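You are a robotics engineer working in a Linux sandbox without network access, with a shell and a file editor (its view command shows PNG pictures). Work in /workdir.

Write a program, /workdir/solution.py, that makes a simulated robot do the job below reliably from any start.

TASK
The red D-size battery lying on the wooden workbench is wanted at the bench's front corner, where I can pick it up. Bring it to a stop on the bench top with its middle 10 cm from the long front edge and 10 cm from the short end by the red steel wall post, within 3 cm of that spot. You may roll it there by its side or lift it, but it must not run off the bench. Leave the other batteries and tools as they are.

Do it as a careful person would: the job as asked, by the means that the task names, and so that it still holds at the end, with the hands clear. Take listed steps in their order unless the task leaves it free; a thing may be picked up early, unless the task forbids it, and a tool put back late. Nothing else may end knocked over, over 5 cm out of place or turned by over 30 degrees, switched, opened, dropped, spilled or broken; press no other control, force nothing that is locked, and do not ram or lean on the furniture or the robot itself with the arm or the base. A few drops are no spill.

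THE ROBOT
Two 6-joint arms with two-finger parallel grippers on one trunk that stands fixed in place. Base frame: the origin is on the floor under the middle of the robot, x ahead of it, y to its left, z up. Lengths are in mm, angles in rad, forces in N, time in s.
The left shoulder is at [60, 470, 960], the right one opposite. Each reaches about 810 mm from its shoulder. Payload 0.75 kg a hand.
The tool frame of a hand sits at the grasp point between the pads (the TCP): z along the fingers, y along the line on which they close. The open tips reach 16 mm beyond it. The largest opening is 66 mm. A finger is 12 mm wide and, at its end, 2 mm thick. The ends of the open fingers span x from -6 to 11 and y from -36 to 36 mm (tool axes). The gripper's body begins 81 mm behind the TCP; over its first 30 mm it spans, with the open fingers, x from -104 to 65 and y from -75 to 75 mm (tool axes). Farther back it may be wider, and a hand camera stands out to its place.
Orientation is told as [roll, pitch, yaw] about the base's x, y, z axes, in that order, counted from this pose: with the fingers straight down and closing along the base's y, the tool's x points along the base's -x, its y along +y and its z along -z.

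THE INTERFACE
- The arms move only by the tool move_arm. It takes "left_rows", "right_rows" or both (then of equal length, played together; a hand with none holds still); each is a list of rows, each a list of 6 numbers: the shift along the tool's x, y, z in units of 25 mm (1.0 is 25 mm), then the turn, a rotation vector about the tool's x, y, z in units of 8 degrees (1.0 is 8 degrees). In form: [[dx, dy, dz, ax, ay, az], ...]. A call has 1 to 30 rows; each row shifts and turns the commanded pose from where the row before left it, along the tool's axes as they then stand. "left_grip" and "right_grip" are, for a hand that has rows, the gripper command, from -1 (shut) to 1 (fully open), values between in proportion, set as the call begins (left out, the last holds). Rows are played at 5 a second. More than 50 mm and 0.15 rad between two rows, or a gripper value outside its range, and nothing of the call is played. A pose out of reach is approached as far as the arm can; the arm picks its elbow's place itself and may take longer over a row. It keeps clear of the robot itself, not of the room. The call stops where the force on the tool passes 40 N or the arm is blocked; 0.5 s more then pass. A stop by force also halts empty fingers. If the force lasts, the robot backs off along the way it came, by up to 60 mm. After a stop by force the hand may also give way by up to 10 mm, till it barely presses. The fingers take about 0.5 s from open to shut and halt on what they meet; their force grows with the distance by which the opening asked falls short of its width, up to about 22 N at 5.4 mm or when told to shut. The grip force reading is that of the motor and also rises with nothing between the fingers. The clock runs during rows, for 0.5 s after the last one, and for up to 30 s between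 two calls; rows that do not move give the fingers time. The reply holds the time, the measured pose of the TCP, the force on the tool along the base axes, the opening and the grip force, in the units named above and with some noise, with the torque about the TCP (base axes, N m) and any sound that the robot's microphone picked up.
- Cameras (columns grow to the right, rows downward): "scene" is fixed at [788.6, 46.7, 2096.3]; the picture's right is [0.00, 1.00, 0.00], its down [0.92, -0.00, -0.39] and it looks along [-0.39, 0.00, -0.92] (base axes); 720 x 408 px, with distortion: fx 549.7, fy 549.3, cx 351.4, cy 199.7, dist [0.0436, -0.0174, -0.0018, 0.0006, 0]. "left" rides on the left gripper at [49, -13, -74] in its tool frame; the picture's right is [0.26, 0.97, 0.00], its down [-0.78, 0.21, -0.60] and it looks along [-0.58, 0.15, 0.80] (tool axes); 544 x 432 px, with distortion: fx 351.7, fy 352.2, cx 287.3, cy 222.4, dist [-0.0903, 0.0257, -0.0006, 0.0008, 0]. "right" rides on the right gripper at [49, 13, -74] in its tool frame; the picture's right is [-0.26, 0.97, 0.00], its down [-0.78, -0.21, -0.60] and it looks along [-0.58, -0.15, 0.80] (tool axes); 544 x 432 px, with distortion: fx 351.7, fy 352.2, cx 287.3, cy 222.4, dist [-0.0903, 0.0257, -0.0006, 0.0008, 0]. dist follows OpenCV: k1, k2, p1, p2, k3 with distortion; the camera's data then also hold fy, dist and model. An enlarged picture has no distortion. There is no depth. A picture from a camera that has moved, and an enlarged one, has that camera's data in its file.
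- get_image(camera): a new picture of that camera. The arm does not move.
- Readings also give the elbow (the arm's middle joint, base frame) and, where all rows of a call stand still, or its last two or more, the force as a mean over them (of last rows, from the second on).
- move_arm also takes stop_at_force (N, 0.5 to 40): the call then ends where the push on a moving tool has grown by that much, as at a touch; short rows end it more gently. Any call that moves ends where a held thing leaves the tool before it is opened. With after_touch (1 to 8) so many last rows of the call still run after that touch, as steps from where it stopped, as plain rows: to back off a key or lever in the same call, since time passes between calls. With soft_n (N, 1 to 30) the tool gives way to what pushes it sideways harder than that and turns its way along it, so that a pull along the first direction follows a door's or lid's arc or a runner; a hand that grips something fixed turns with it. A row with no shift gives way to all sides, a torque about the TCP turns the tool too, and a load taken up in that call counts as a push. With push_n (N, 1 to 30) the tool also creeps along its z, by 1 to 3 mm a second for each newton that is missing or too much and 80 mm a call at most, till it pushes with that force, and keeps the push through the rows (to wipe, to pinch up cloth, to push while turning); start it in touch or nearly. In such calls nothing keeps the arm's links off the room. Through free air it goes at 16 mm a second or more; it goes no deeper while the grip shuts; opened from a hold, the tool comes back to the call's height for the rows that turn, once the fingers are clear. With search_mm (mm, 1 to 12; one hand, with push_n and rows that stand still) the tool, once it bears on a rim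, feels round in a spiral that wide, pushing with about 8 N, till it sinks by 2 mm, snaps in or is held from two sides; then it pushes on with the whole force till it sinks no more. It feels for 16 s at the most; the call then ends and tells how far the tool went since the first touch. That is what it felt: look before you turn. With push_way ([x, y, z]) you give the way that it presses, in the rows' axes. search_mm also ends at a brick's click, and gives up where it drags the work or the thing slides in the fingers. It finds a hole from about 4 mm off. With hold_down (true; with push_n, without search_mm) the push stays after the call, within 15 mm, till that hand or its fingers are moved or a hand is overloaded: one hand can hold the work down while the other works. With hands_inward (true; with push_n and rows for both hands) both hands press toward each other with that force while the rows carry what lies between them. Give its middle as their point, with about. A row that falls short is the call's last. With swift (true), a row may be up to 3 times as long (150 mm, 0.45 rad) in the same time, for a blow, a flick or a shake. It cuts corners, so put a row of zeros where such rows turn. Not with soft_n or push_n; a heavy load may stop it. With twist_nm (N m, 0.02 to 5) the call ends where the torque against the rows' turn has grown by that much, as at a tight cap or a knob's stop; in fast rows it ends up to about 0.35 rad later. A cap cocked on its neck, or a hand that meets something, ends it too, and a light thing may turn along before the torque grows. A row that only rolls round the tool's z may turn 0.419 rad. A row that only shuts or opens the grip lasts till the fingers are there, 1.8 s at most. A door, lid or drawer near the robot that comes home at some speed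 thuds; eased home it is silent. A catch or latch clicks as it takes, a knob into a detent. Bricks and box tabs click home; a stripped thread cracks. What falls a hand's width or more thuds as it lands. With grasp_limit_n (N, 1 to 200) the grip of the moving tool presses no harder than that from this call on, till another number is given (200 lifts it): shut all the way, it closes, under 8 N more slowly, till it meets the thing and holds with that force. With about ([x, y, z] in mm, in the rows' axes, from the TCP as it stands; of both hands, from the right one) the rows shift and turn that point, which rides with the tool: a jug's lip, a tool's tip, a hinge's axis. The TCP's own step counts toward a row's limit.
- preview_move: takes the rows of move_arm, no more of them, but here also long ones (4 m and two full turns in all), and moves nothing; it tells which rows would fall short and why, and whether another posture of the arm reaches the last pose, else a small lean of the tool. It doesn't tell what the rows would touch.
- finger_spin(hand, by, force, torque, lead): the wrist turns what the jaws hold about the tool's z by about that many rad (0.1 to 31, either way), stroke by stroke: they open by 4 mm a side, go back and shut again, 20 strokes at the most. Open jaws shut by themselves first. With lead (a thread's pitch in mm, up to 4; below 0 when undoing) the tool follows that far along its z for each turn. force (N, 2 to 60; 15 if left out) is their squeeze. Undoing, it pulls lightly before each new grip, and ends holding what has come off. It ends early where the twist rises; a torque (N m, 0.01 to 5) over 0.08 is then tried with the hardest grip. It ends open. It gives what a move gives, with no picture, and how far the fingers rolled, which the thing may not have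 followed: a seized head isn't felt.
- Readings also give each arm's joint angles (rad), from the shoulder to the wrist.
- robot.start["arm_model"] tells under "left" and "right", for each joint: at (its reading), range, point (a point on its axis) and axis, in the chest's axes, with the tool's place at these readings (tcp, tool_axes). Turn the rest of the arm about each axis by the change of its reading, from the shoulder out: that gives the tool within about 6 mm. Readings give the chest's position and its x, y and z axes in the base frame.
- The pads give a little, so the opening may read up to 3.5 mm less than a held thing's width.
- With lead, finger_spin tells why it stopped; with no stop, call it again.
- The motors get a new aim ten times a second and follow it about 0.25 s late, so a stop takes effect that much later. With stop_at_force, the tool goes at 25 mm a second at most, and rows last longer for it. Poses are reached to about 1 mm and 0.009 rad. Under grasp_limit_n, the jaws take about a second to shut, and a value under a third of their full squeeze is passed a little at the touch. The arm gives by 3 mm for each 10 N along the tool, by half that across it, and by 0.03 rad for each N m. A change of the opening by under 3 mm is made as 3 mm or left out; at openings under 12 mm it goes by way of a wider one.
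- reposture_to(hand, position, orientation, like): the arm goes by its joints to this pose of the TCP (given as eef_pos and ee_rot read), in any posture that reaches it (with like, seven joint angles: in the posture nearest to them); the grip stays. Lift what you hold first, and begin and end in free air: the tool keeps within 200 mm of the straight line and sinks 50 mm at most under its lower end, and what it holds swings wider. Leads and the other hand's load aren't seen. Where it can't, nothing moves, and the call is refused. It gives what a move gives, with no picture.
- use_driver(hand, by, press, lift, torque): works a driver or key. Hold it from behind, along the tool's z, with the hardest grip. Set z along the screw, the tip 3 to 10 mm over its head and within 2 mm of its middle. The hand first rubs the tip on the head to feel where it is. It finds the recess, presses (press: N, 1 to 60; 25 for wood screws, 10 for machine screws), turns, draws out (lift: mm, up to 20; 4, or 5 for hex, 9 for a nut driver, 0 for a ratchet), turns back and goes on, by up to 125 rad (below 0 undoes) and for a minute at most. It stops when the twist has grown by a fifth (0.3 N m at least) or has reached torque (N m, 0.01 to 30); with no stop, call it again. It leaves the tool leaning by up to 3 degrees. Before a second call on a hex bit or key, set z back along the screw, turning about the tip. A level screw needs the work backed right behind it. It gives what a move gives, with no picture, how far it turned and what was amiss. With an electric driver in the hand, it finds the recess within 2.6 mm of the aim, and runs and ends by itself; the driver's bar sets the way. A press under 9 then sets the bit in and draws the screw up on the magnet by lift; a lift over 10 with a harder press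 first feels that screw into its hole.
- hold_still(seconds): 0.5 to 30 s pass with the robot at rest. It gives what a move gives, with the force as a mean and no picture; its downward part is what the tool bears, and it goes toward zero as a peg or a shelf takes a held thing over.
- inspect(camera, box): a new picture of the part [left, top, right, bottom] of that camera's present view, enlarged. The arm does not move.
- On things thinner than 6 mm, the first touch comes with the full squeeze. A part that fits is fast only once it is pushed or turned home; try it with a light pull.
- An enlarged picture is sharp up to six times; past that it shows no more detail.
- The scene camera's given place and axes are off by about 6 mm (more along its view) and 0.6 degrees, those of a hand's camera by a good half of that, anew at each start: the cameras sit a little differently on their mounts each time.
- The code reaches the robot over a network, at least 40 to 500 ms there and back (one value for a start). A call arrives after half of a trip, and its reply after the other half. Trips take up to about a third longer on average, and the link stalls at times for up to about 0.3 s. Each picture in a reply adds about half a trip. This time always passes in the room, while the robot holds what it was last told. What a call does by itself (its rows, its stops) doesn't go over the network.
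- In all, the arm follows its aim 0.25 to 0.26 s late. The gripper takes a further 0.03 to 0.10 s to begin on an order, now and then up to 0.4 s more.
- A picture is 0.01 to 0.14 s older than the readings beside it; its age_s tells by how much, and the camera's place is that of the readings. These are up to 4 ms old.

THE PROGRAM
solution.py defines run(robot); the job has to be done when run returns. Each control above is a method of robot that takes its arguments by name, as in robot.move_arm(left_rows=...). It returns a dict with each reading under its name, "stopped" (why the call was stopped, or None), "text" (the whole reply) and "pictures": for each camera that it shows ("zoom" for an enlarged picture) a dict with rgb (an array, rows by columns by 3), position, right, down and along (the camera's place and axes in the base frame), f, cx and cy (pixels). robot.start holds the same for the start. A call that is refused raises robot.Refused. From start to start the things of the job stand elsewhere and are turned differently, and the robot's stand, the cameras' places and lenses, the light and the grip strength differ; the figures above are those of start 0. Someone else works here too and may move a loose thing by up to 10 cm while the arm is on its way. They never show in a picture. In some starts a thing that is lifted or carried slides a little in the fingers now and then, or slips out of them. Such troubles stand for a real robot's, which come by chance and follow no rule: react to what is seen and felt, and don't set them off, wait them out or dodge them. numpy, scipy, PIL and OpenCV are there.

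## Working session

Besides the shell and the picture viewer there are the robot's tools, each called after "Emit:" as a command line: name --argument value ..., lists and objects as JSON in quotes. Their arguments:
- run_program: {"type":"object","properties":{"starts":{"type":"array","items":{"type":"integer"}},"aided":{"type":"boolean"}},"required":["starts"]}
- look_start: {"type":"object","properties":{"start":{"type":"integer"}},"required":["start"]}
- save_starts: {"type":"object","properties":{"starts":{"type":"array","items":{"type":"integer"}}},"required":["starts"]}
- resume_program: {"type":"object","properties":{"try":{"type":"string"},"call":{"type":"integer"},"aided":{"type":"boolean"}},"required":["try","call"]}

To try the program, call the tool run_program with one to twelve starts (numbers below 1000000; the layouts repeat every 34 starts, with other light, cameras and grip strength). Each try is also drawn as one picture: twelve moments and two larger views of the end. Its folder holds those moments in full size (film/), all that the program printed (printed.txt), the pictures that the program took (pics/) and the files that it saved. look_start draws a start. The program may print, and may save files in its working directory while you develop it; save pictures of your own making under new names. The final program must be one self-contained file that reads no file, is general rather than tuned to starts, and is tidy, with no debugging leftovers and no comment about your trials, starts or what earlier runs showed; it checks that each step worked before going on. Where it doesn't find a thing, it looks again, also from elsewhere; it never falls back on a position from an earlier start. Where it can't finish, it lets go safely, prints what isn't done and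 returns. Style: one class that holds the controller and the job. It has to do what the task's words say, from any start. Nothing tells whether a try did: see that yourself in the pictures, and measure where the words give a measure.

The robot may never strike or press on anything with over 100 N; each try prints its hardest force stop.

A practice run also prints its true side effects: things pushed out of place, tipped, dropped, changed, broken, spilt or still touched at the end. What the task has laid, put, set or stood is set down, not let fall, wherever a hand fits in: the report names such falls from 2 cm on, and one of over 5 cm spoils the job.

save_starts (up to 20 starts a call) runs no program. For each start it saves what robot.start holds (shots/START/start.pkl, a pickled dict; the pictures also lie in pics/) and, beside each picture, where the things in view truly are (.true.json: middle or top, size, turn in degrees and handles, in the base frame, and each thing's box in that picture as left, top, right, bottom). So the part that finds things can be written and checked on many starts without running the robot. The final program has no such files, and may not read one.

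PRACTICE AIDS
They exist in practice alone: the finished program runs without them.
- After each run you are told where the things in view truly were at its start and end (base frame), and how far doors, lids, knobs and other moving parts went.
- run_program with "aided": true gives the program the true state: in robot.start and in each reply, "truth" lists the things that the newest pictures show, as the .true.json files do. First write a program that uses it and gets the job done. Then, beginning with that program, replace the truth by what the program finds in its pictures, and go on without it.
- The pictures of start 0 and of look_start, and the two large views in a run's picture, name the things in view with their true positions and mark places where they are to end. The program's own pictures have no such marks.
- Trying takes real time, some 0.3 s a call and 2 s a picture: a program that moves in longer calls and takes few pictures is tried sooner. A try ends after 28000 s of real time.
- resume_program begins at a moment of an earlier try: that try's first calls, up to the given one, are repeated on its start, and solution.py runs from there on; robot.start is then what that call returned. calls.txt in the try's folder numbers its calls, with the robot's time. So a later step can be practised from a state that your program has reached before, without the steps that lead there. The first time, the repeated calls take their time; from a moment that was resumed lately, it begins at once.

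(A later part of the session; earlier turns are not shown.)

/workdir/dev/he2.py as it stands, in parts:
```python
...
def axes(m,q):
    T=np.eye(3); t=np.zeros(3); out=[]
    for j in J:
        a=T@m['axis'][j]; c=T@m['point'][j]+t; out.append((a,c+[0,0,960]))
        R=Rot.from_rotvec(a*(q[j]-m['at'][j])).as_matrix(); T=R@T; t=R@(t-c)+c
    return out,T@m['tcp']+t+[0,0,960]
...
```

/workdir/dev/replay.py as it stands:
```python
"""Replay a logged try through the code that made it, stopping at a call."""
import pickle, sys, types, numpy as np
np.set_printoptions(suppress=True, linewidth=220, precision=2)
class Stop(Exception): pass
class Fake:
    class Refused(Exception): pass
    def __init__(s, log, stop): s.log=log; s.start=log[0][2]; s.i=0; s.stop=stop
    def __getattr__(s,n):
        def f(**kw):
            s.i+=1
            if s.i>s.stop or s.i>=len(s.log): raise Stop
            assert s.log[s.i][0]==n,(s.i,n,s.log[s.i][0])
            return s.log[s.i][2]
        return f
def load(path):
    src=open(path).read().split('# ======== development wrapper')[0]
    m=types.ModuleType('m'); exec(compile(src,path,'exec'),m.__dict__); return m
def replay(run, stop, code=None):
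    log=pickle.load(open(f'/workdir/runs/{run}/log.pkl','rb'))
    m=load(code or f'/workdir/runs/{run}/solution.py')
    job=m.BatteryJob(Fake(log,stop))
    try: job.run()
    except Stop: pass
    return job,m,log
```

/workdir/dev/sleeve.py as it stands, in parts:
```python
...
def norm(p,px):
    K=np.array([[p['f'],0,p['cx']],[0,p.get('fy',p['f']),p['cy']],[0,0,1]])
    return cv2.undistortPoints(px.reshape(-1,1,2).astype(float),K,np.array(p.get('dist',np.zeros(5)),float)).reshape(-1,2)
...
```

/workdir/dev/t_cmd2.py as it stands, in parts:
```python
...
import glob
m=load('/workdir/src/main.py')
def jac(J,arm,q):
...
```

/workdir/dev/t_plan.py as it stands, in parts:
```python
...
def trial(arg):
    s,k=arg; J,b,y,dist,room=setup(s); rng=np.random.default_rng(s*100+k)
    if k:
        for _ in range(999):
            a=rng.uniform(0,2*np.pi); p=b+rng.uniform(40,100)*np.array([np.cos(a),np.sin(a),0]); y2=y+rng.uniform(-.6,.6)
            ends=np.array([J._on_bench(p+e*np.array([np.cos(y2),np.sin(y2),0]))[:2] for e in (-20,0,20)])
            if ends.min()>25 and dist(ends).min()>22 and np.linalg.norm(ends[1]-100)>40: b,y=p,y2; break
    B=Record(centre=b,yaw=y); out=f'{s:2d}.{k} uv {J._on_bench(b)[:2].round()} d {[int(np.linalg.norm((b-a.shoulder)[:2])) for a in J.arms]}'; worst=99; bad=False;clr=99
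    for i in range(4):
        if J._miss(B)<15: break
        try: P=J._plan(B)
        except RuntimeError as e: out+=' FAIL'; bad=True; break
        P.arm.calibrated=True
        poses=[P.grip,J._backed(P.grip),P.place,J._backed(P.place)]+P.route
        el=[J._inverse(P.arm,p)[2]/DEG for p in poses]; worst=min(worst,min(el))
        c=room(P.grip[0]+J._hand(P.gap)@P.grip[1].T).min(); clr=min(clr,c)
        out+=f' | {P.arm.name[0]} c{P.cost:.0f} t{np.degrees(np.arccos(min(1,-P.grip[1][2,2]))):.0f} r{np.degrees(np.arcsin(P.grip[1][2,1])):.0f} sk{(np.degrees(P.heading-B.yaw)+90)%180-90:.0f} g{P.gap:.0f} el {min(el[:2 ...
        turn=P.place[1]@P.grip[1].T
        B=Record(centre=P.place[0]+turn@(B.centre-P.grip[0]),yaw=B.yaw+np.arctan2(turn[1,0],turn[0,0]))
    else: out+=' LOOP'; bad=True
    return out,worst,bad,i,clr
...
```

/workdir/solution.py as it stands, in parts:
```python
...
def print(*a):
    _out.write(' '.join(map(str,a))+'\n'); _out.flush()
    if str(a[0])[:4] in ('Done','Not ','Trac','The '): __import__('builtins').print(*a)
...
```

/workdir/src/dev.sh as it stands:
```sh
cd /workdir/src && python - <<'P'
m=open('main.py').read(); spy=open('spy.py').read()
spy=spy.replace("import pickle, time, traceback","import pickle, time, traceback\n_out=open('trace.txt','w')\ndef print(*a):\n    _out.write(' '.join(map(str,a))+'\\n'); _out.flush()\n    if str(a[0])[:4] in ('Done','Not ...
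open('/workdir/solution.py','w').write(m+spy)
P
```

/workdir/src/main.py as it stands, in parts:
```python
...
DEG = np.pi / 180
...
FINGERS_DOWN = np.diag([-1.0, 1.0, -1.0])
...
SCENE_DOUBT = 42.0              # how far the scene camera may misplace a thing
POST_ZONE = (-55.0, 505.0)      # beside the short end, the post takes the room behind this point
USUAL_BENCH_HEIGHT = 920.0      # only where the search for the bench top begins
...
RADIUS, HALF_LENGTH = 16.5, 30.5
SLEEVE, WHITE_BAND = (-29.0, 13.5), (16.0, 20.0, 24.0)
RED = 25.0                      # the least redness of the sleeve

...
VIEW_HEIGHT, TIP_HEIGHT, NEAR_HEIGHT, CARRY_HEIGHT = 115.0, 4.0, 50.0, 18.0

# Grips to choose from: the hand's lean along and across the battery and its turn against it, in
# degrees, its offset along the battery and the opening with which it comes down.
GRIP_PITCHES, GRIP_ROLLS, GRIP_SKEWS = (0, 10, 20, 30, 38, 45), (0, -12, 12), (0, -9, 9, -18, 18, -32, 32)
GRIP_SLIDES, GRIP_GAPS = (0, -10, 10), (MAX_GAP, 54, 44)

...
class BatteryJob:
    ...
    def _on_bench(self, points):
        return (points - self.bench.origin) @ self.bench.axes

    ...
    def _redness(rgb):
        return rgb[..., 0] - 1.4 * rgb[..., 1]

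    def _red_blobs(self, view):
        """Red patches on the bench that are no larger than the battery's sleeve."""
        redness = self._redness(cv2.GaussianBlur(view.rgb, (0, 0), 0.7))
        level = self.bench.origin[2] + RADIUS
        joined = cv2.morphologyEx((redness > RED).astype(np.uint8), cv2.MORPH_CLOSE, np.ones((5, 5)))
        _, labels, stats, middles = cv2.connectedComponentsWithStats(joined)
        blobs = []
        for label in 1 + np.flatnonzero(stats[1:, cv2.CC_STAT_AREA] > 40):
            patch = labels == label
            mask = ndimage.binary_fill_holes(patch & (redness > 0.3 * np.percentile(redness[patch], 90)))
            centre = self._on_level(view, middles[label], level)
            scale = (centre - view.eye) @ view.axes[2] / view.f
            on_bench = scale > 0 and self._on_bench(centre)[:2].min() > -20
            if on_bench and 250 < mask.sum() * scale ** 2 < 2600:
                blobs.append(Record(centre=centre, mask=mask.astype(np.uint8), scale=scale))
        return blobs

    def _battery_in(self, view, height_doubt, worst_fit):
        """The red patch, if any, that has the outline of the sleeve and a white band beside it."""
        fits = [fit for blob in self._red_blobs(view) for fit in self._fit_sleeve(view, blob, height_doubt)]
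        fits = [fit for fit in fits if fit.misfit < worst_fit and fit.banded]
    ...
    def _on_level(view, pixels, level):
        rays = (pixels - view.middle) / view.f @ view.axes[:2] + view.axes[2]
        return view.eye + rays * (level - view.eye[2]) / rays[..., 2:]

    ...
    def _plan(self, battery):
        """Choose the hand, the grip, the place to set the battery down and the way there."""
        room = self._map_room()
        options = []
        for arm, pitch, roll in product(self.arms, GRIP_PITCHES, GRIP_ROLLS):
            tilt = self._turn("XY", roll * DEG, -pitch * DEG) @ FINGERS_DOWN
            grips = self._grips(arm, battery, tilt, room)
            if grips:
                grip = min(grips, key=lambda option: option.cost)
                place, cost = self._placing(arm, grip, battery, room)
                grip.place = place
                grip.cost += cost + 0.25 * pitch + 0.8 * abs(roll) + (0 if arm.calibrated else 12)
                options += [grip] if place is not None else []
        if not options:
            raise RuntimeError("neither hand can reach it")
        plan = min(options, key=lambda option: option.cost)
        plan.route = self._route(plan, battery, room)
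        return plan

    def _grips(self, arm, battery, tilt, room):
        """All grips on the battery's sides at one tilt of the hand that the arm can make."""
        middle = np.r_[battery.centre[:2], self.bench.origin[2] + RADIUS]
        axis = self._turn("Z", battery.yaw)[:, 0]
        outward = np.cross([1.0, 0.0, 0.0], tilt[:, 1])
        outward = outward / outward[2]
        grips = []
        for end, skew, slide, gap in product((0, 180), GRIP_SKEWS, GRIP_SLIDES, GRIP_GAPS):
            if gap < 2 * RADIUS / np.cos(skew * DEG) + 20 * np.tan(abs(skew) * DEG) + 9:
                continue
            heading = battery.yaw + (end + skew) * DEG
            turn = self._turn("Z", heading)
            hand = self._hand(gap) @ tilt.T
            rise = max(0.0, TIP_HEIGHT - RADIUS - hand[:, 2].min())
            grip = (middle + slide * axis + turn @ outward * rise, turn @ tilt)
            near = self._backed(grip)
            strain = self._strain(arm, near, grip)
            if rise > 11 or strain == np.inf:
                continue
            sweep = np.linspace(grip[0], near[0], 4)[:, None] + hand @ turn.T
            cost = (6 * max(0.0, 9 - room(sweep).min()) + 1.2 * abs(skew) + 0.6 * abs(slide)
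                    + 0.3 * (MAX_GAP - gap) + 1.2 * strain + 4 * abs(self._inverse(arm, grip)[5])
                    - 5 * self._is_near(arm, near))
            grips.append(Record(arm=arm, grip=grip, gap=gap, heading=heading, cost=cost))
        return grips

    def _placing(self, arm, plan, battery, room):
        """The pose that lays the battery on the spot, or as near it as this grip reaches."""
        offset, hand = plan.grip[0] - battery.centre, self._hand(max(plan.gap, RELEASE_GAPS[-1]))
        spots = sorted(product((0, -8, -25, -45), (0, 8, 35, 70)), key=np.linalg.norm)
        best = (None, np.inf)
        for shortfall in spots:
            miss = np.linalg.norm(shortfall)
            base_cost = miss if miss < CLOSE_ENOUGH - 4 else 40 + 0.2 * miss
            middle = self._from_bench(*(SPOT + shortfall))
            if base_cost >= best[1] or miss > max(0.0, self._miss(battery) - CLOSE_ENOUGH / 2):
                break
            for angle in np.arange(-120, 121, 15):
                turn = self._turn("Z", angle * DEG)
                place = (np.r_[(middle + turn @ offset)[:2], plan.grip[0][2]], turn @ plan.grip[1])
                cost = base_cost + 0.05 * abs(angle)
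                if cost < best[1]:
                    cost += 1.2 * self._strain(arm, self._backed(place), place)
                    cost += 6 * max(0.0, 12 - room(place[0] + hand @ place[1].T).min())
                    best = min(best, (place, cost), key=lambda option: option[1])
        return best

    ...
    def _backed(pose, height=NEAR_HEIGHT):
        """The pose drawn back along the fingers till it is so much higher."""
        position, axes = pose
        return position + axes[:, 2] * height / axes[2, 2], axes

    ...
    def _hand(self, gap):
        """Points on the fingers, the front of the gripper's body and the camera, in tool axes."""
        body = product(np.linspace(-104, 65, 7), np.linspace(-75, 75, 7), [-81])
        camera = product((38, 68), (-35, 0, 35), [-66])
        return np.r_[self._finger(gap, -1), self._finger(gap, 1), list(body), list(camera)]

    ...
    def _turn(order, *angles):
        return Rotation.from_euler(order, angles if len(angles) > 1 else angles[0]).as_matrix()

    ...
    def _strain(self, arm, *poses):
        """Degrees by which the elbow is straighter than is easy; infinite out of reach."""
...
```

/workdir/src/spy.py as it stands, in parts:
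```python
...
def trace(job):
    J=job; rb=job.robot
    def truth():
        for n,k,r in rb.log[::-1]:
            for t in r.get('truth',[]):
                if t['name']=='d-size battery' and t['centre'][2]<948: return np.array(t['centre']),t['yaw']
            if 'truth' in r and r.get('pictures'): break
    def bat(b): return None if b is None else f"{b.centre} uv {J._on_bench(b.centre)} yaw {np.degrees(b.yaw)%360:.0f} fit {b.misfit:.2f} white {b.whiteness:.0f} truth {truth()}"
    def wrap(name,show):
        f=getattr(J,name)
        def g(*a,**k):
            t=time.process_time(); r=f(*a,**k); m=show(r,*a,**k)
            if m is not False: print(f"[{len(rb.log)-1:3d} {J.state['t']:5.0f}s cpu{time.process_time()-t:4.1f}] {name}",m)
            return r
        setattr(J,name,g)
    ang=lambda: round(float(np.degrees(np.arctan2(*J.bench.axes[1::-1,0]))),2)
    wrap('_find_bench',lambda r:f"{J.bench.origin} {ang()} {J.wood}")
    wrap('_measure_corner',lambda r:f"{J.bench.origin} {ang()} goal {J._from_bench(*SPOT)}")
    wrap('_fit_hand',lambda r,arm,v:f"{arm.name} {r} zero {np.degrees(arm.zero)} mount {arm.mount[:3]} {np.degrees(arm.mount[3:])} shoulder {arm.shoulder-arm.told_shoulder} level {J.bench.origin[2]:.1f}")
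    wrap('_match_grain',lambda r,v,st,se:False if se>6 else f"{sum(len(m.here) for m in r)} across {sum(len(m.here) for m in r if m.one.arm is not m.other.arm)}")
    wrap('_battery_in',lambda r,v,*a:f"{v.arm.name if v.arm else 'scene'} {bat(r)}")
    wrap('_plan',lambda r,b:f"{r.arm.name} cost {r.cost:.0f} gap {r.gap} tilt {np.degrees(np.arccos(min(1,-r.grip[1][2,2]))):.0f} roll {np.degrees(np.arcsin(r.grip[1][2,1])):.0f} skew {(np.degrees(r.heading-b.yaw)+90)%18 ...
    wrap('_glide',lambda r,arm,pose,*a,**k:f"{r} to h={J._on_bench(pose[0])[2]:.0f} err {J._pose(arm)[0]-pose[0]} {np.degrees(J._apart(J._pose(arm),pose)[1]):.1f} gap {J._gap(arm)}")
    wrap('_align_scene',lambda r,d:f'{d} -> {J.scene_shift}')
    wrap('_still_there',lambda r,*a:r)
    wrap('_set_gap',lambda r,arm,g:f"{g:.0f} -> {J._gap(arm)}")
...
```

View /workdir/dev/masks.png

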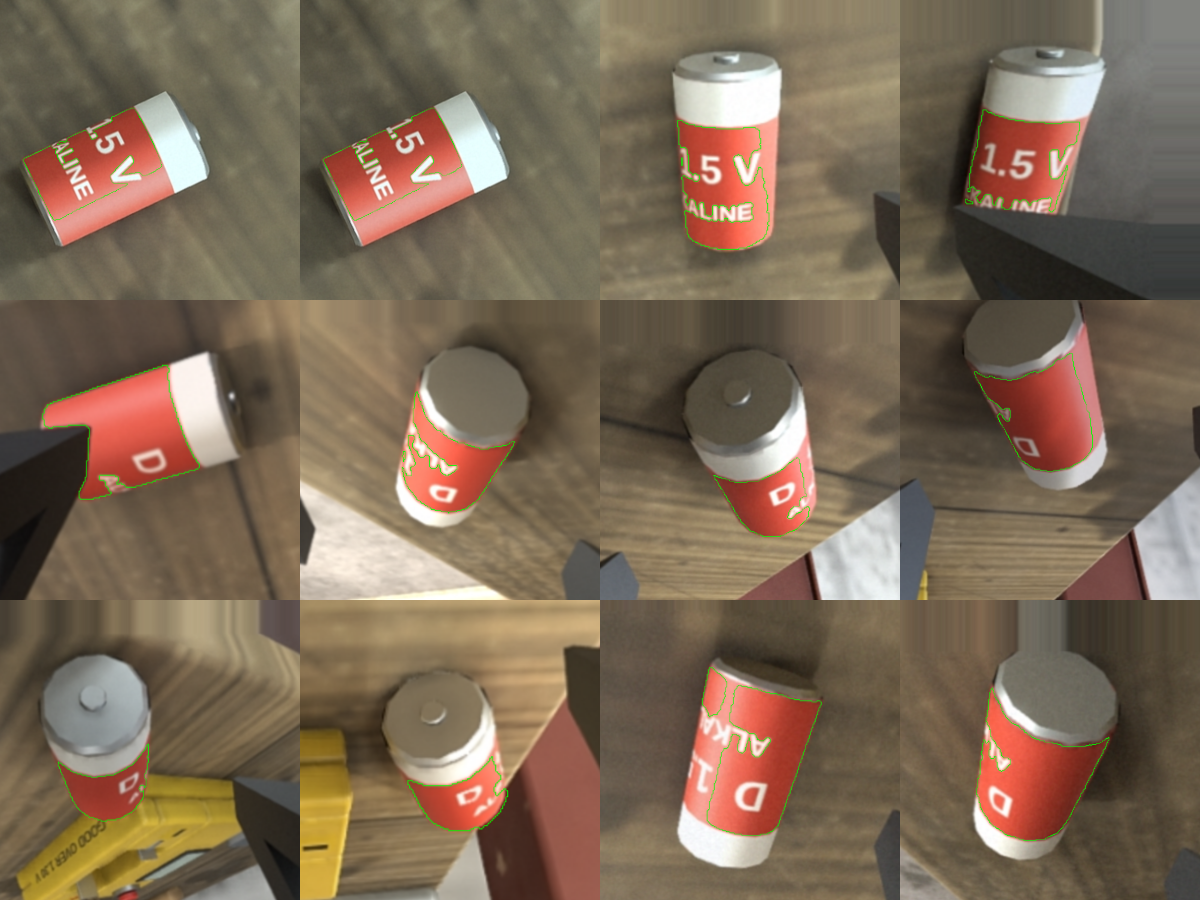

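```bash
cd /workdir && python - <<'P'
s=open('src/main.py').read()
def rep(a,b):
    global s
    assert s.count(a)==1,(s.count(a),a)
    s=s.replace(a,b)
rep('''        return rgb[..., 0] - 1.4 * rgb[..., 1]
''','''        """High for red, also under a white sheen; low for brown, orange and yellow."""
        red, green, blue = np.moveaxis(rgb, -1, 0)
        return red - green - np.abs(green - blue)
''')
rep('RED = 25.0 ','RED = 35.0 ')
rep('''            mask = ndimage.binary_fill_holes(patch & (redness > 0.3 * np.percentile(redness[patch], 90)))
            centre = self._on_level(view, middles[label], level)
            scale = (centre - view.eye) @ view.axes[2] / view.f
            on_bench = scale > 0 and self._on_bench(centre)[:2].min() > -20
            if on_bench and 250 < mask.sum() * scale ** 2 < 2600:
                blobs.append(Record(centre=centre, mask=mask.astype(np.uint8), scale=scale))
''','''            centre = self._on_level(view, middles[label], level)
            scale = (centre - view.eye) @ view.axes[2] / view.f
            if scale < 0.05 or self._on_bench(centre)[:2].min() < -20:
                continue
            mask = patch & (redness > 0.33 * np.percentile(redness[patch], 90))
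            lettering = cv2.getStructuringElement(cv2.MORPH_ELLIPSE, (2 * int(3 / scale) + 1,) * 2)
            mask = ndimage.binary_fill_holes(cv2.morphologyEx(mask.astype(np.uint8), cv2.MORPH_CLOSE, lettering))
            if 250 < mask.sum() * scale ** 2 < 2600:
                blobs.append(Record(centre=centre, mask=mask.astype(np.uint8), scale=scale))
''')
open('src/main.py','w').write(s)
P
cd dev; python t_mask.py ../src/main.py;  OMP_NUM_THREADS=1 python t_det.py ../src/main.py det1.pkl
```

```text
zoom 80 misfit pct [0.14 0.16 0.18 0.19 0.2 ] >0.9 0
hand 190 misfit pct [0.29 0.38 0.49 0.6  1.54] >0.9 4
   ('010_start3', 55, 'left') [  2.02 154.6   19.76]
   ('013_start29', 32, 'right') [ 0.87 19.38 -3.82]
   ('017_start32', 28, 'left') [ 1.39 10.12  0.81]
   ('017_start32', 61, 'left') [ 1.49 10.15  0.92]
   ('017_start33', 75, 'left') [ 0.88 13.25  1.29]
   ('017_start33', 77, 'left') [ 0.89 13.21  1.31]
   ('019_start33', 104, 'right') [ 2.53 18.83  4.71]
not wholly in view but fitted <1.3:
   ('010_start17', 44, 'right') [0.29 8.87 4.25]
   ('013_start16', 56, 'left') [0.21 9.53 0.48]
   ('013_start29', 43, 'right') [ 0.73 14.59 -3.89]
   ('014_start10', 61, 'left') [ 0.52 10.84  1.01]
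   ('015_start22', 54, 'left') [   0.64 1090.86  -24.45]
   ('015_start22', 58, 'left') [0.17 5.84 0.39]
   ('017_start25', 51, 'left') [   0.58 1105.97 -168.64]
   ('017_start25', 55, 'left') [0.23 3.65 0.23]
   ('017_start31', 36, 'left') [ 0.47  5.75 -1.18]
   ('019_start33', 145, 'right') [0.18 7.26 0.16]
   ('019_start9', 28, 'left') [ 0.26 10.46 -2.64]
```

View /workdir/dev/masks.png

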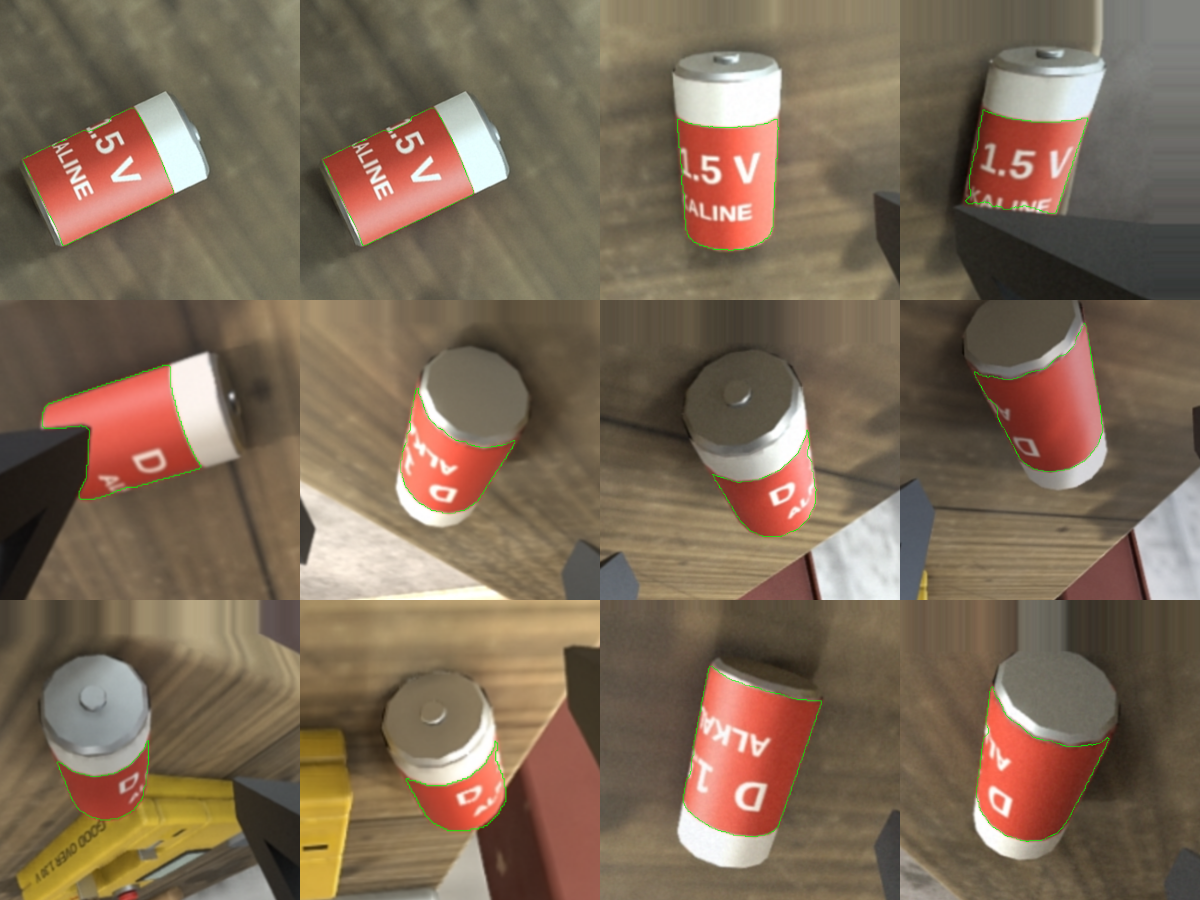

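```bash
cd /workdir && python - <<'P'
s=open('src/main.py').read()
def rep(a,b):
    global s
    assert s.count(a)==1,(s.count(a),a)
    s=s.replace(a,b)
rep('''            if scale < 0.05 or self._on_bench(centre)[:2].min() < -20:
                continue
''','''            distance = min(np.linalg.norm(centre - arm.shoulder) for arm in self.arms)
            if scale < 0.05 or distance > SEARCH_RANGE or self._on_bench(centre)[:2].min() < -20:
                continue
''')
rep('''            mask = patch & (redness > 0.33 * np.percentile(redness[patch], 90))
            lettering = cv2.getStructuringElement(cv2.MORPH_ELLIPSE, (2 * int(3 / scale) + 1,) * 2)
            mask = ndimage.binary_fill_holes(cv2.morphologyEx(mask.astype(np.uint8), cv2.MORPH_CLOSE, lettering))
''','''            mask = (patch & (redness > 0.33 * np.percentile(redness[patch], 90))).astype(np.uint8)
            lettering = cv2.getStructuringElement(cv2.MORPH_ELLIPSE, (2 * int(3 / scale) + 1,) * 2)
            mask = ndimage.binary_fill_holes(cv2.morphologyEx(mask, cv2.MORPH_CLOSE, lettering))
''')
rep('''POST_ZONE =''','''SEARCH_RANGE = 900.0            # from a shoulder; a red patch farther off is of no interest
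POST_ZONE =''')
open('src/main.py','w').write(s)
P
cd dev; OMP_NUM_THREADS=1 python t_det.py ../src/main.py det1.pkl | tail -12; sed 's/^m=load(.*$/m=load("\/workdir\/src\/main.py"); DEG=np.pi\/180; m.GRIP_ROLLS=(0,)/' t_plan.py > t_plan0.py; time OMP_NUM_THREADS=1 python t_plan0.py 16 26
```

```text
   ('017_start33', 77, 'left') [ 0.89 13.21  1.31]
   ('019_start33', 104, 'right') [ 2.53 18.83  4.71]
not wholly in view but fitted <1.3:
   ('010_start17', 44, 'right') [0.29 8.87 4.25]
   ('013_start16', 56, 'left') [0.21 9.53 0.48]
   ('013_start29', 43, 'right') [ 0.73 14.59 -3.89]
   ('014_start10', 61, 'left') [ 0.52 10.84  1.01]
   ('015_start22', 58, 'left') [0.17 5.84 0.39]
   ('017_start25', 55, 'left') [0.23 3.65 0.23]
   ('017_start31', 36, 'left') [ 0.47  5.75 -1.18]
   ('019_start33', 145, 'right') [0.18 7.26 0.16]
   ('019_start9', 28, 'left') [ 0.26 10.46 -2.64]
 0.1 uv [130. 310.] d [652, 754] | l c70 t38 r0 sk0 g44 el 44,59 clr 2 lift 18
 0.8 uv [146. 307.] d [668, 751] | l c170 t45 r0 sk18 g54 el 29,60 clr -6 lift 18
 1.13 uv [127. 340.] d [610, 735] | l c103 t30 r0 sk32 g66 el 19,46 clr 8 lift 18
 3.15 uv [ 76. 405.] d [605, 804] | l c108 t30 r0 sk9 g54 el 29,39 clr 3 lift 18
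11.1 uv [159. 236.] d [723, 672] | l c60 t45 r0 sk0 g44 el 25,46 clr 9 lift 18
11.11 uv [194. 224.] d [758, 665] FAIL
15.2 uv [ 65. 253.] d [672, 636] | l c62 t45 r0 sk0 g66 el 50,20 clr 56 lift 18
15.9 uv [ 48. 271.] d [655, 655] | l c61 t45 r0 sk0 g66 el 56,20 clr 63 lift 18
16.13 uv [185. 143.] d [769, 544] | r c33 t0 r0 sk0 g66 el 22,50 clr 59 lift 18
21.0 uv [ 73. 340.] d [637, 720] | r c63 t45 r0 sk-18 g54 el 29,106 clr 9 lift 18
21.10 uv [100. 371.] d [667, 750] | l c164 t45 r0 sk-32 g66 el 38,44 clr -5 lift 18
21.12 uv [ 96. 427.] d [672, 806] | l c85 t45 r0 sk-18 g54 el 22,44 clr 9 lift 18
25.6 uv [217. 219.] d [724, 648] | l c61 t45 r0 sk0 g66 el 19,72 clr 19 lift 18
28.12 uv [ 95. 282.] d [661, 667] | r c92 t38 r0 sk0 g44 el 44,100 clr -2 lift 18
29.3 uv [ 82. 273.] d [700, 669] | r c73 t45 r0 sk32 g66 el 28,92 clr 10 lift 18
30.13 uv [204. 270.] d [710, 667] | l c52 t45 r0 sk0 g66 el 27,56 clr 12 lift 18
33.14 uv [125. 377.] d [646, 784] | l c52 t30 r0 sk0 g44 el 30,50 clr 10 lift 18
n 544 bad 1 transfers [  1 543] elbow<30,35,40 [np.int64(18), np.int64(37), np.int64(111)]
real	2m21.268s
user	4m26.320s
sys	0m0.512s
```

```bash
cd /workdir/dev && python - <<'P'
import t_plan as T
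m=T.m
for rolls,skews in (((0,-12,12),m.GRIP_SKEWS),((0,),(0,-9,9,-18,18,-27,27,-36,36))):
    m.GRIP_ROLLS,m.GRIP_SKEWS=rolls,skews
    for a in ((11,11),(1,13),(0,8),(21,10),(28,12),(25,6)): print(T.trial(a)[0])
    print()
P
```

```text
11.11 uv [194. 224.] d [758, 665] FAIL
 1.13 uv [127. 340.] d [610, 735] | l c103 t30 r0 sk32 g66 el 19,46 clr 8 lift 18
 0.8 uv [146. 307.] d [668, 751] | l c170 t45 r0 sk18 g54 el 29,60 clr -6 lift 18
21.10 uv [100. 371.] d [667, 750] | l c164 t45 r0 sk-32 g66 el 38,44 clr -5 lift 18
28.12 uv [ 95. 282.] d [661, 667] | r c92 t38 r0 sk0 g44 el 44,100 clr -2 lift 18
25.6 uv [217. 219.] d [724, 648] | l c61 t45 r0 sk0 g66 el 19,72 clr 19 lift 18

11.11 uv [194. 224.] d [758, 665] FAIL
 1.13 uv [127. 340.] d [610, 735] | l c94 t30 r0 sk36 g66 el 27,48 clr 10 lift 18
 0.8 uv [146. 307.] d [668, 751] | l c170 t45 r0 sk18 g54 el 29,60 clr -6 lift 18
21.10 uv [100. 371.] d [667, 750] | l c157 t45 r0 sk-36 g66 el 42,46 clr -4 lift 18
28.12 uv [ 95. 282.] d [661, 667] | r c92 t38 r0 sk0 g44 el 44,100 clr -2 lift 18
25.6 uv [217. 219.] d [724, 648] | l c61 t45 r0 sk0 g66 el 19,72 clr 19 lift 18
```

```bash
cd /workdir && python - <<'P'
s=open('src/main.py').read()
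def rep(a,b):
    global s
    assert s.count(a)==1,(s.count(a),a)
    s=s.replace(a,b)
rep('''# Grips to choose from: the hand's lean along and across the battery and its turn against it, in
# degrees, its offset along the battery and the opening with which it comes down.
GRIP_PITCHES, GRIP_ROLLS, GRIP_SKEWS = (0, 10, 20, 30, 38, 45), (0, -12, 12), (0, -9, 9, -18, 18, -32, 32)
''','''# Grips to choose from: the hand's lean along the battery and its turn against it, in degrees, its
# offset along the battery and the opening with which it comes down.  The fingers close level.
GRIP_PITCHES, GRIP_SKEWS = (0, 10, 20, 30, 38, 45), (0, -9, 9, -18, 18, -32, 32)
''')
rep('''        for arm, pitch, roll in product(self.arms, GRIP_PITCHES, GRIP_ROLLS):
            tilt = self._turn("XY", roll * DEG, -pitch * DEG) @ FINGERS_DOWN
            grips = self._grips(arm, battery, tilt, room)
            if grips:
                grip = min(grips, key=lambda option: option.cost)
                place, cost = self._placing(arm, grip, battery, room)
                grip.place = place
                grip.cost += cost + 0.25 * pitch + 0.8 * abs(roll) + (0 if arm.calibrated else 12)
                options += [grip] if place is not None else []
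''','''        for arm, pitch in product(self.arms, GRIP_PITCHES):
            grips = self._grips(arm, battery, self._turn("Y", -pitch * DEG) @ FINGERS_DOWN, room)
            if not grips:
                continue
            plan = min(grips, key=lambda option: option.cost)
            plan.place, cost = self._placing(plan, battery, room)
            plan.cost += cost + 0.25 * pitch + (0 if arm.calibrated else 12)
            if plan.place is not None:
                options.append(plan)
''')
rep('''        middle = np.r_[battery.centre[:2], self.bench.origin[2] + RADIUS]
        axis = self._turn("Z", battery.yaw)[:, 0]
        outward = np.cross([1.0, 0.0, 0.0], tilt[:, 1])
        outward = outward / outward[2]
''','''        axis = self._turn("Z", battery.yaw)[:, 0]
''')
rep('''            heading = battery.yaw + (end + skew) * DEG
            turn = self._turn("Z", heading)
            hand = self._hand(gap) @ tilt.T
            rise = max(0.0, TIP_HEIGHT - RADIUS - hand[:, 2].min())
            grip = (middle + slide * axis + turn @ outward * rise, turn @ tilt)
            near = self._backed(grip)
            strain = self._strain(arm, near, grip)
            if rise > 11 or strain == np.inf:
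                continue
            sweep = np.linspace(grip[0], near[0], 4)[:, None] + hand @ turn.T
''','''            axes = self._turn("Z", battery.yaw + (end + skew) * DEG) @ tilt
            hand = self._hand(gap) @ axes.T
            level = self.bench.origin[2] + max(RADIUS, TIP_HEIGHT - hand[:, 2].min())
            grip = (np.r_[battery.centre[:2], level] + slide * axis, axes)
            near = self._backed(grip)
            strain = self._strain(arm, near, grip)
            if strain == np.inf:
                continue
            sweep = np.linspace(grip[0], near[0], 4)[:, None] + hand
''')
rep('gap=gap, heading=heading, cost=cost','gap=gap, cost=cost')
rep('''    def _placing(self, arm, plan, battery, room):''','''    def _placing(self, plan, battery, room):''')
rep('cost += 1.2 * self._strain(arm, self._backed(place), place)','cost += 1.2 * self._strain(plan.arm, self._backed(place), place)')
open('src/main.py','w').write(s)
s=open('src/spy.py').read()
s=s.replace("np.degrees(r.heading-b.yaw)","np.degrees(np.arctan2(-r.grip[1][0,1],r.grip[1][1,1])-b.yaw)")
open('src/spy.py','w').write(s)
s=open('dev/t_plan.py').read()
s=s.replace("np.degrees(P.heading-B.yaw)","np.degrees(np.arctan2(-P.grip[1][0,1],P.grip[1][1,1])-B.yaw)")
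open('dev/t_plan.py','w').write(s)
P
awk 'length>110 {print FILENAME":"FNR": "length}' src/main.py; cd dev; OMP_NUM_THREADS=1 python t_plan.py 4 28; cd ..; sh src/dev.sh
```

```text
 0.1 uv [130. 310.] d [652, 754] | l c70 t38 r0 sk0 g44 el 44,59 clr 2 lift 18
11.1 uv [159. 236.] d [723, 672] | l c60 t45 r0 sk0 g44 el 25,46 clr 9 lift 18
15.2 uv [ 65. 253.] d [672, 636] | l c62 t45 r0 sk0 g66 el 50,20 clr 56 lift 18
21.0 uv [ 73. 340.] d [637, 720] | r c63 t45 r0 sk-18 g54 el 29,106 clr 9 lift 18
29.3 uv [ 82. 273.] d [700, 669] | r c73 t45 r0 sk32 g66 el 28,92 clr 10 lift 18
n 136 bad 0 transfers [  0 136] elbow<30,35,40 [np.int64(6), np.int64(8), np.int64(25)]
```

Emit:
run_program --starts '[34,35,37,45,48,55,63,67]' --aided true

```text
start 34: the program ran to its end; ended at 203 s after 85 calls; force stops 0; side effects: none; picture: runs/021_start34/film.png
truly, at the start (base frame, mm): d-size battery middle [568.0, 152.0, 946.0], turned -88.0 degrees; battery tester minus contact middle [642.0, 102.0, 957.0], slid to -0.0 (shut 0.0, open 8.0)
truly, at the end (base frame, mm): d-size battery middle [406.0, -49.0, 947.0], turned -87.0 degrees
truly, parts that move: battery tester minus contact slides from 0 (shut) to 8 (open) mm: -0 at the start, -0 to -0 on the way, -0 at the end; battery tester test button slides from 0 (shut) to 4 (open) mm: -0 at the start, -0 to -0 on the way, -0 at the end; left nail slides from 0 (shut) to 26 (open) mm: 0 at the start, 0 to 0 on the way, 0 at the end; middle nail slides from 0 (shut) to 26 (open) mm: 0 at the start, 0 to 0 on the way, 0 at the end
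Done: the battery rests 3 mm from the spot; the hands are clear.

start 35: the program ran to its end; ended at 211 s after 83 calls; force stops 0; side effects: none; picture: runs/021_start35/film.png
truly, at the start (base frame, mm): d-size battery middle [493.0, 69.0, 946.0], turned 73.0 degrees; battery tester minus contact middle [529.0, -10.0, 957.0], slid to -0.0 (shut 0.0, open 8.0); battery tester middle [572.0, -22.0, 948.0], turned -45.0 degrees; battery tester test button middle [630.0, -37.0, 967.0], slid to -0.0 (shut 0.0, open 4.0)
truly, at the end (base frame, mm): d-size battery middle [370.0, -85.0, 946.0], turned 88.0 degrees
truly, parts that move: battery tester minus contact slides from 0 (shut) to 8 (open) mm: -0 at the start, -0 to -0 on the way, -0 at the end; battery tester test button slides from 0 (shut) to 4 (open) mm: -0 at the start, -0 to -0 on the way, -0 at the end; left nail slides from 0 (shut) to 26 (open) mm: 0 at the start, 0 to 0 on the way, 0 at the end; middle nail slides from 0 (shut) to 26 (open) mm: 0 at the start, 0 to 0 on the way, 0 at the end
Done: the battery rests 2 mm from the spot; the hands are clear.

start 37: the program ran to its end; ended at 225 s after 82 calls; force stops 0; side effects: none; picture: runs/021_start37/film.png
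truly, at the start (base frame, mm): d-size battery middle [501.0, 105.0, 946.0], turned 91.0 degrees; battery tester minus contact middle [545.0, 6.0, 957.0], slid to -0.0 (shut 0.0, open 8.0); battery tester middle [588.0, -6.0, 948.0], turned -45.0 degrees; battery tester test button middle [646.0, -21.0, 967.0], slid to -0.0 (shut 0.0, open 4.0)
truly, at the end (base frame, mm): d-size battery middle [372.0, -90.0, 946.0], turned 120.0 degrees
truly, parts that move: battery tester minus contact slides from 0 (shut) to 8 (open) mm: -0 at the start, -0 to -0 on the way, -0 at the end; battery tester test button slides from 0 (shut) to 4 (open) mm: -0 at the start, -0 to -0 on the way, -0 at the end; left nail slides from 0 (shut) to 26 (open) mm: 0 at the start, 0 to 0 on the way, 0 at the end; middle nail slides from 0 (shut) to 26 (open) mm: 0 at the start, 0 to 0 on the way, 0 at the end
Done: the battery rests 3 mm from the spot; the hands are clear.

start 45: the program ran to its end; ended at 177 s after 71 calls; force stops 0; side effects: none; picture: runs/021_start45/film.png
truly, at the start (base frame, mm): d-size battery middle [542.0, -9.0, 946.0], turned -55.0 degrees; battery tester minus contact middle [622.0, 12.0, 957.0], slid to -0.0 (shut 0.0, open 8.0); battery tester middle [665.0, 0.0, 948.0], turned -45.0 degrees
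truly, at the end (base frame, mm): d-size battery middle [446.0, -90.0, 946.0], turned -57.0 degrees
truly, parts that move: battery tester minus contact slides from 0 (shut) to 8 (open) mm: -0 at the start, -0 to -0 on the way, -0 at the end; battery tester test button slides from 0 (shut) to 4 (open) mm: -0 at the start, -0 to -0 on the way, -0 at the end; left nail slides from 0 (shut) to 26 (open) mm: 0 at the start, 0 to 0 on the way, 0 at the end; middle nail slides from 0 (shut) to 26 (open) mm: 0 at the start, 0 to 0 on the way, 0 at the end
Done: the battery rests 4 mm from the spot; the hands are clear.

start 48: the program ran to its end; ended at 220 s after 84 calls; force stops 0; side effects: none; picture: runs/021_start48/film.png
truly, at the start (base frame, mm): d-size battery middle [460.0, -51.0, 946.0], turned -49.0 degrees; battery tester minus contact middle [593.0, -17.0, 957.0], slid to -0.0 (shut 0.0, open 8.0); battery tester middle [636.0, -29.0, 948.0], turned -45.0 degrees; battery tester test button middle [694.0, -45.0, 967.0], slid to -0.0 (shut 0.0, open 4.0)
truly, at the end (base frame, mm): d-size battery middle [407.0, -118.0, 946.0], turned -52.0 degrees
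truly, parts that move: battery tester minus contact slides from 0 (shut) to 8 (open) mm: -0 at the start, -0 to -0 on the way, -0 at the end; battery tester test button slides from 0 (shut) to 4 (open) mm: -0 at the start, -0 to -0 on the way, -0 at the end; left nail slides from 0 (shut) to 26 (open) mm: 0 at the start, 0 to 0 on the way, 0 at the end
Done: the battery rests 3 mm from the spot; the hands are clear.

start 55: the program ran to its end; ended at 147 s after 65 calls; force stops 0; side effects: none; picture: runs/021_start55/film.png
truly, at the start (base frame, mm): d-size battery middle [548.0, 60.0, 946.0], turned 58.0 degrees; battery tester minus contact middle [598.0, -12.0, 957.0], slid to -0.0 (shut 0.0, open 8.0); battery tester middle [641.0, -24.0, 948.0], turned -45.0 degrees
truly, at the end (base frame, mm): d-size battery middle [407.0, -127.0, 946.0], turned 32.0 degrees
truly, parts that move: battery tester minus contact slides from 0 (shut) to 8 (open) mm: -0 at the start, -0 to -0 on the way, -0 at the end; battery tester test button slides from 0 (shut) to 4 (open) mm: -0 at the start, -0 to -0 on the way, -0 at the end; left nail slides from 0 (shut) to 26 (open) mm: 0 at the start, 0 to 0 on the way, 0 at the end
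Done: the battery rests 5 mm from the spot; the hands are clear.

start 63: the program ran to its end; ended at 135 s after 61 calls; force stops 0; side effects: none; picture: runs/021_start63/film.png
truly, at the start (base frame, mm): d-size battery middle [512.0, 8.0, 946.0], turned 176.0 degrees; main bench top top [1202.0, -495.0, 930.0], turned -135.0 degrees; d-size battery middle [712.0, 201.0, 950.0], turned -45.0 degrees; d-size battery middle [751.0, 240.0, 950.0], turned -45.0 degrees; battery tester minus contact middle [615.0, 18.0, 957.0], slid to -0.0 (shut 0.0, open 8.0); battery tray middle [762.0, 197.0, 937.0], turned -135.0 degrees
truly, at the end (base frame, mm): d-size battery middle [445.0, -155.0, 946.0], turned -177.0 degrees
truly, parts that move: battery tester minus contact slides from 0 (shut) to 8 (open) mm: -0 at the start, -0 to -0 on the way, -0 at the end; battery tester test button slides from 0 (shut) to 4 (open) mm: -0 at the start, -0 to -0 on the way, -0 at the end; left nail slides from 0 (shut) to 26 (open) mm: 0 at the start, 0 to 0 on the way, 0 at the end; middle nail slides from 0 (shut) to 26 (open) mm: 0 at the start, 0 to 0 on the way, 0 at the end
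Done: the battery rests 2 mm from the spot; the hands are clear.

start 67: the program ran to its end; ended at 247 s after 111 calls; force stops 0; side effects: none; picture: runs/021_start67/film.png
truly, at the start (base frame, mm): d-size battery middle [508.0, 91.0, 946.0], turned -94.0 degrees; battery tester minus contact middle [549.0, 10.0, 957.0], slid to -0.0 (shut 0.0, open 8.0); battery tester middle [592.0, -2.0, 948.0], turned -45.0 degrees; battery tester test button middle [650.0, -18.0, 967.0], slid to -0.0 (shut 0.0, open 4.0)
truly, at the end (base frame, mm): d-size battery middle [372.0, -89.0, 946.0], turned -80.0 degrees
truly, parts that move: battery tester minus contact slides from 0 (shut) to 8 (open) mm: -0 at the start, -0 to -0 on the way, -0 at the end; battery tester test button slides from 0 (shut) to 4 (open) mm: -0 at the start, -0 to -0 on the way, -0 at the end; left nail slides from 0 (shut) to 26 (open) mm: 0 at the start, 0 to 0 on the way, 0 at the end; middle nail slides from 0 (shut) to 26 (open) mm: 0 at the start, 0 to 0 on the way, 0 at the end
Done: the battery rests 2 mm from the spot; the hands are clear.
```

```bash
cd /workdir && python dev/score.py 021; grep -c "None" runs/021*/trace.txt
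```

```text
021_start34 yaw -45.0 from [ 74. 359.] 317 to  [101. 103.] MISS 3 grips 1 ['rT', 'lT'] calls 86 stops 0 | Done: the battery rests 3 mm from the spot; the hands are cl
021_start35 yaw -45.0 from [ 80. 297.] 118 to  [101. 101.] MISS 2 grips 1 ['rT', 'lT'] calls 84 stops 0 | Done: the battery rests 2 mm from the spot; the hands are cl
021_start37 yaw -45.0 from [ 60. 328.] 136 to  [106.  99.] MISS 7 grips 1 ['rT', 'lT'] calls 83 stops 0 | Done: the battery rests 3 mm from the spot; the hands are cl
021_start45 yaw -45.0 from [120. 227.] 350 to  [109. 102.] MISS 9 grips 1 ['rT', 'lT'] calls 72 stops 1 | Done: the battery rests 4 mm from the spot; the hands are cl
021_start48 yaw -45.0 from [ 92. 189.] 356 to  [101. 104.] MISS 4 grips 1 ['rT', 'lT'] calls 85 stops 0 | Done: the battery rests 3 mm from the spot; the hands are cl
021_start55 yaw -45.0 from [ 75. 329.] 103 to  [108.  98.] MISS 8 grips 1 ['rT'] calls 66 stops 0 | Done: the battery rests 5 mm from the spot; the hands are cl
021_start63 yaw -45.0 from [ 36. 268.] 221 to  [104. 105.] MISS 7 grips 1 ['rT'] calls 62 stops 0 | Done: the battery rests 2 mm from the spot; the hands are cl
021_start67 yaw -45.0 from [ 75. 323.] 311 to  [106. 100.] MISS 6 grips 3 ['rT', 'lT'] calls 112 stops 2 | Done: the battery rests 2 mm from the spot; the hands are cl
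runs/021_start34/trace.txt:0
runs/021_start35/trace.txt:0
runs/021_start37/trace.txt:0
runs/021_start45/trace.txt:0
runs/021_start48/trace.txt:0
runs/021_start55/trace.txt:0
runs/021_start63/trace.txt:0
runs/021_start67/trace.txt:2
```

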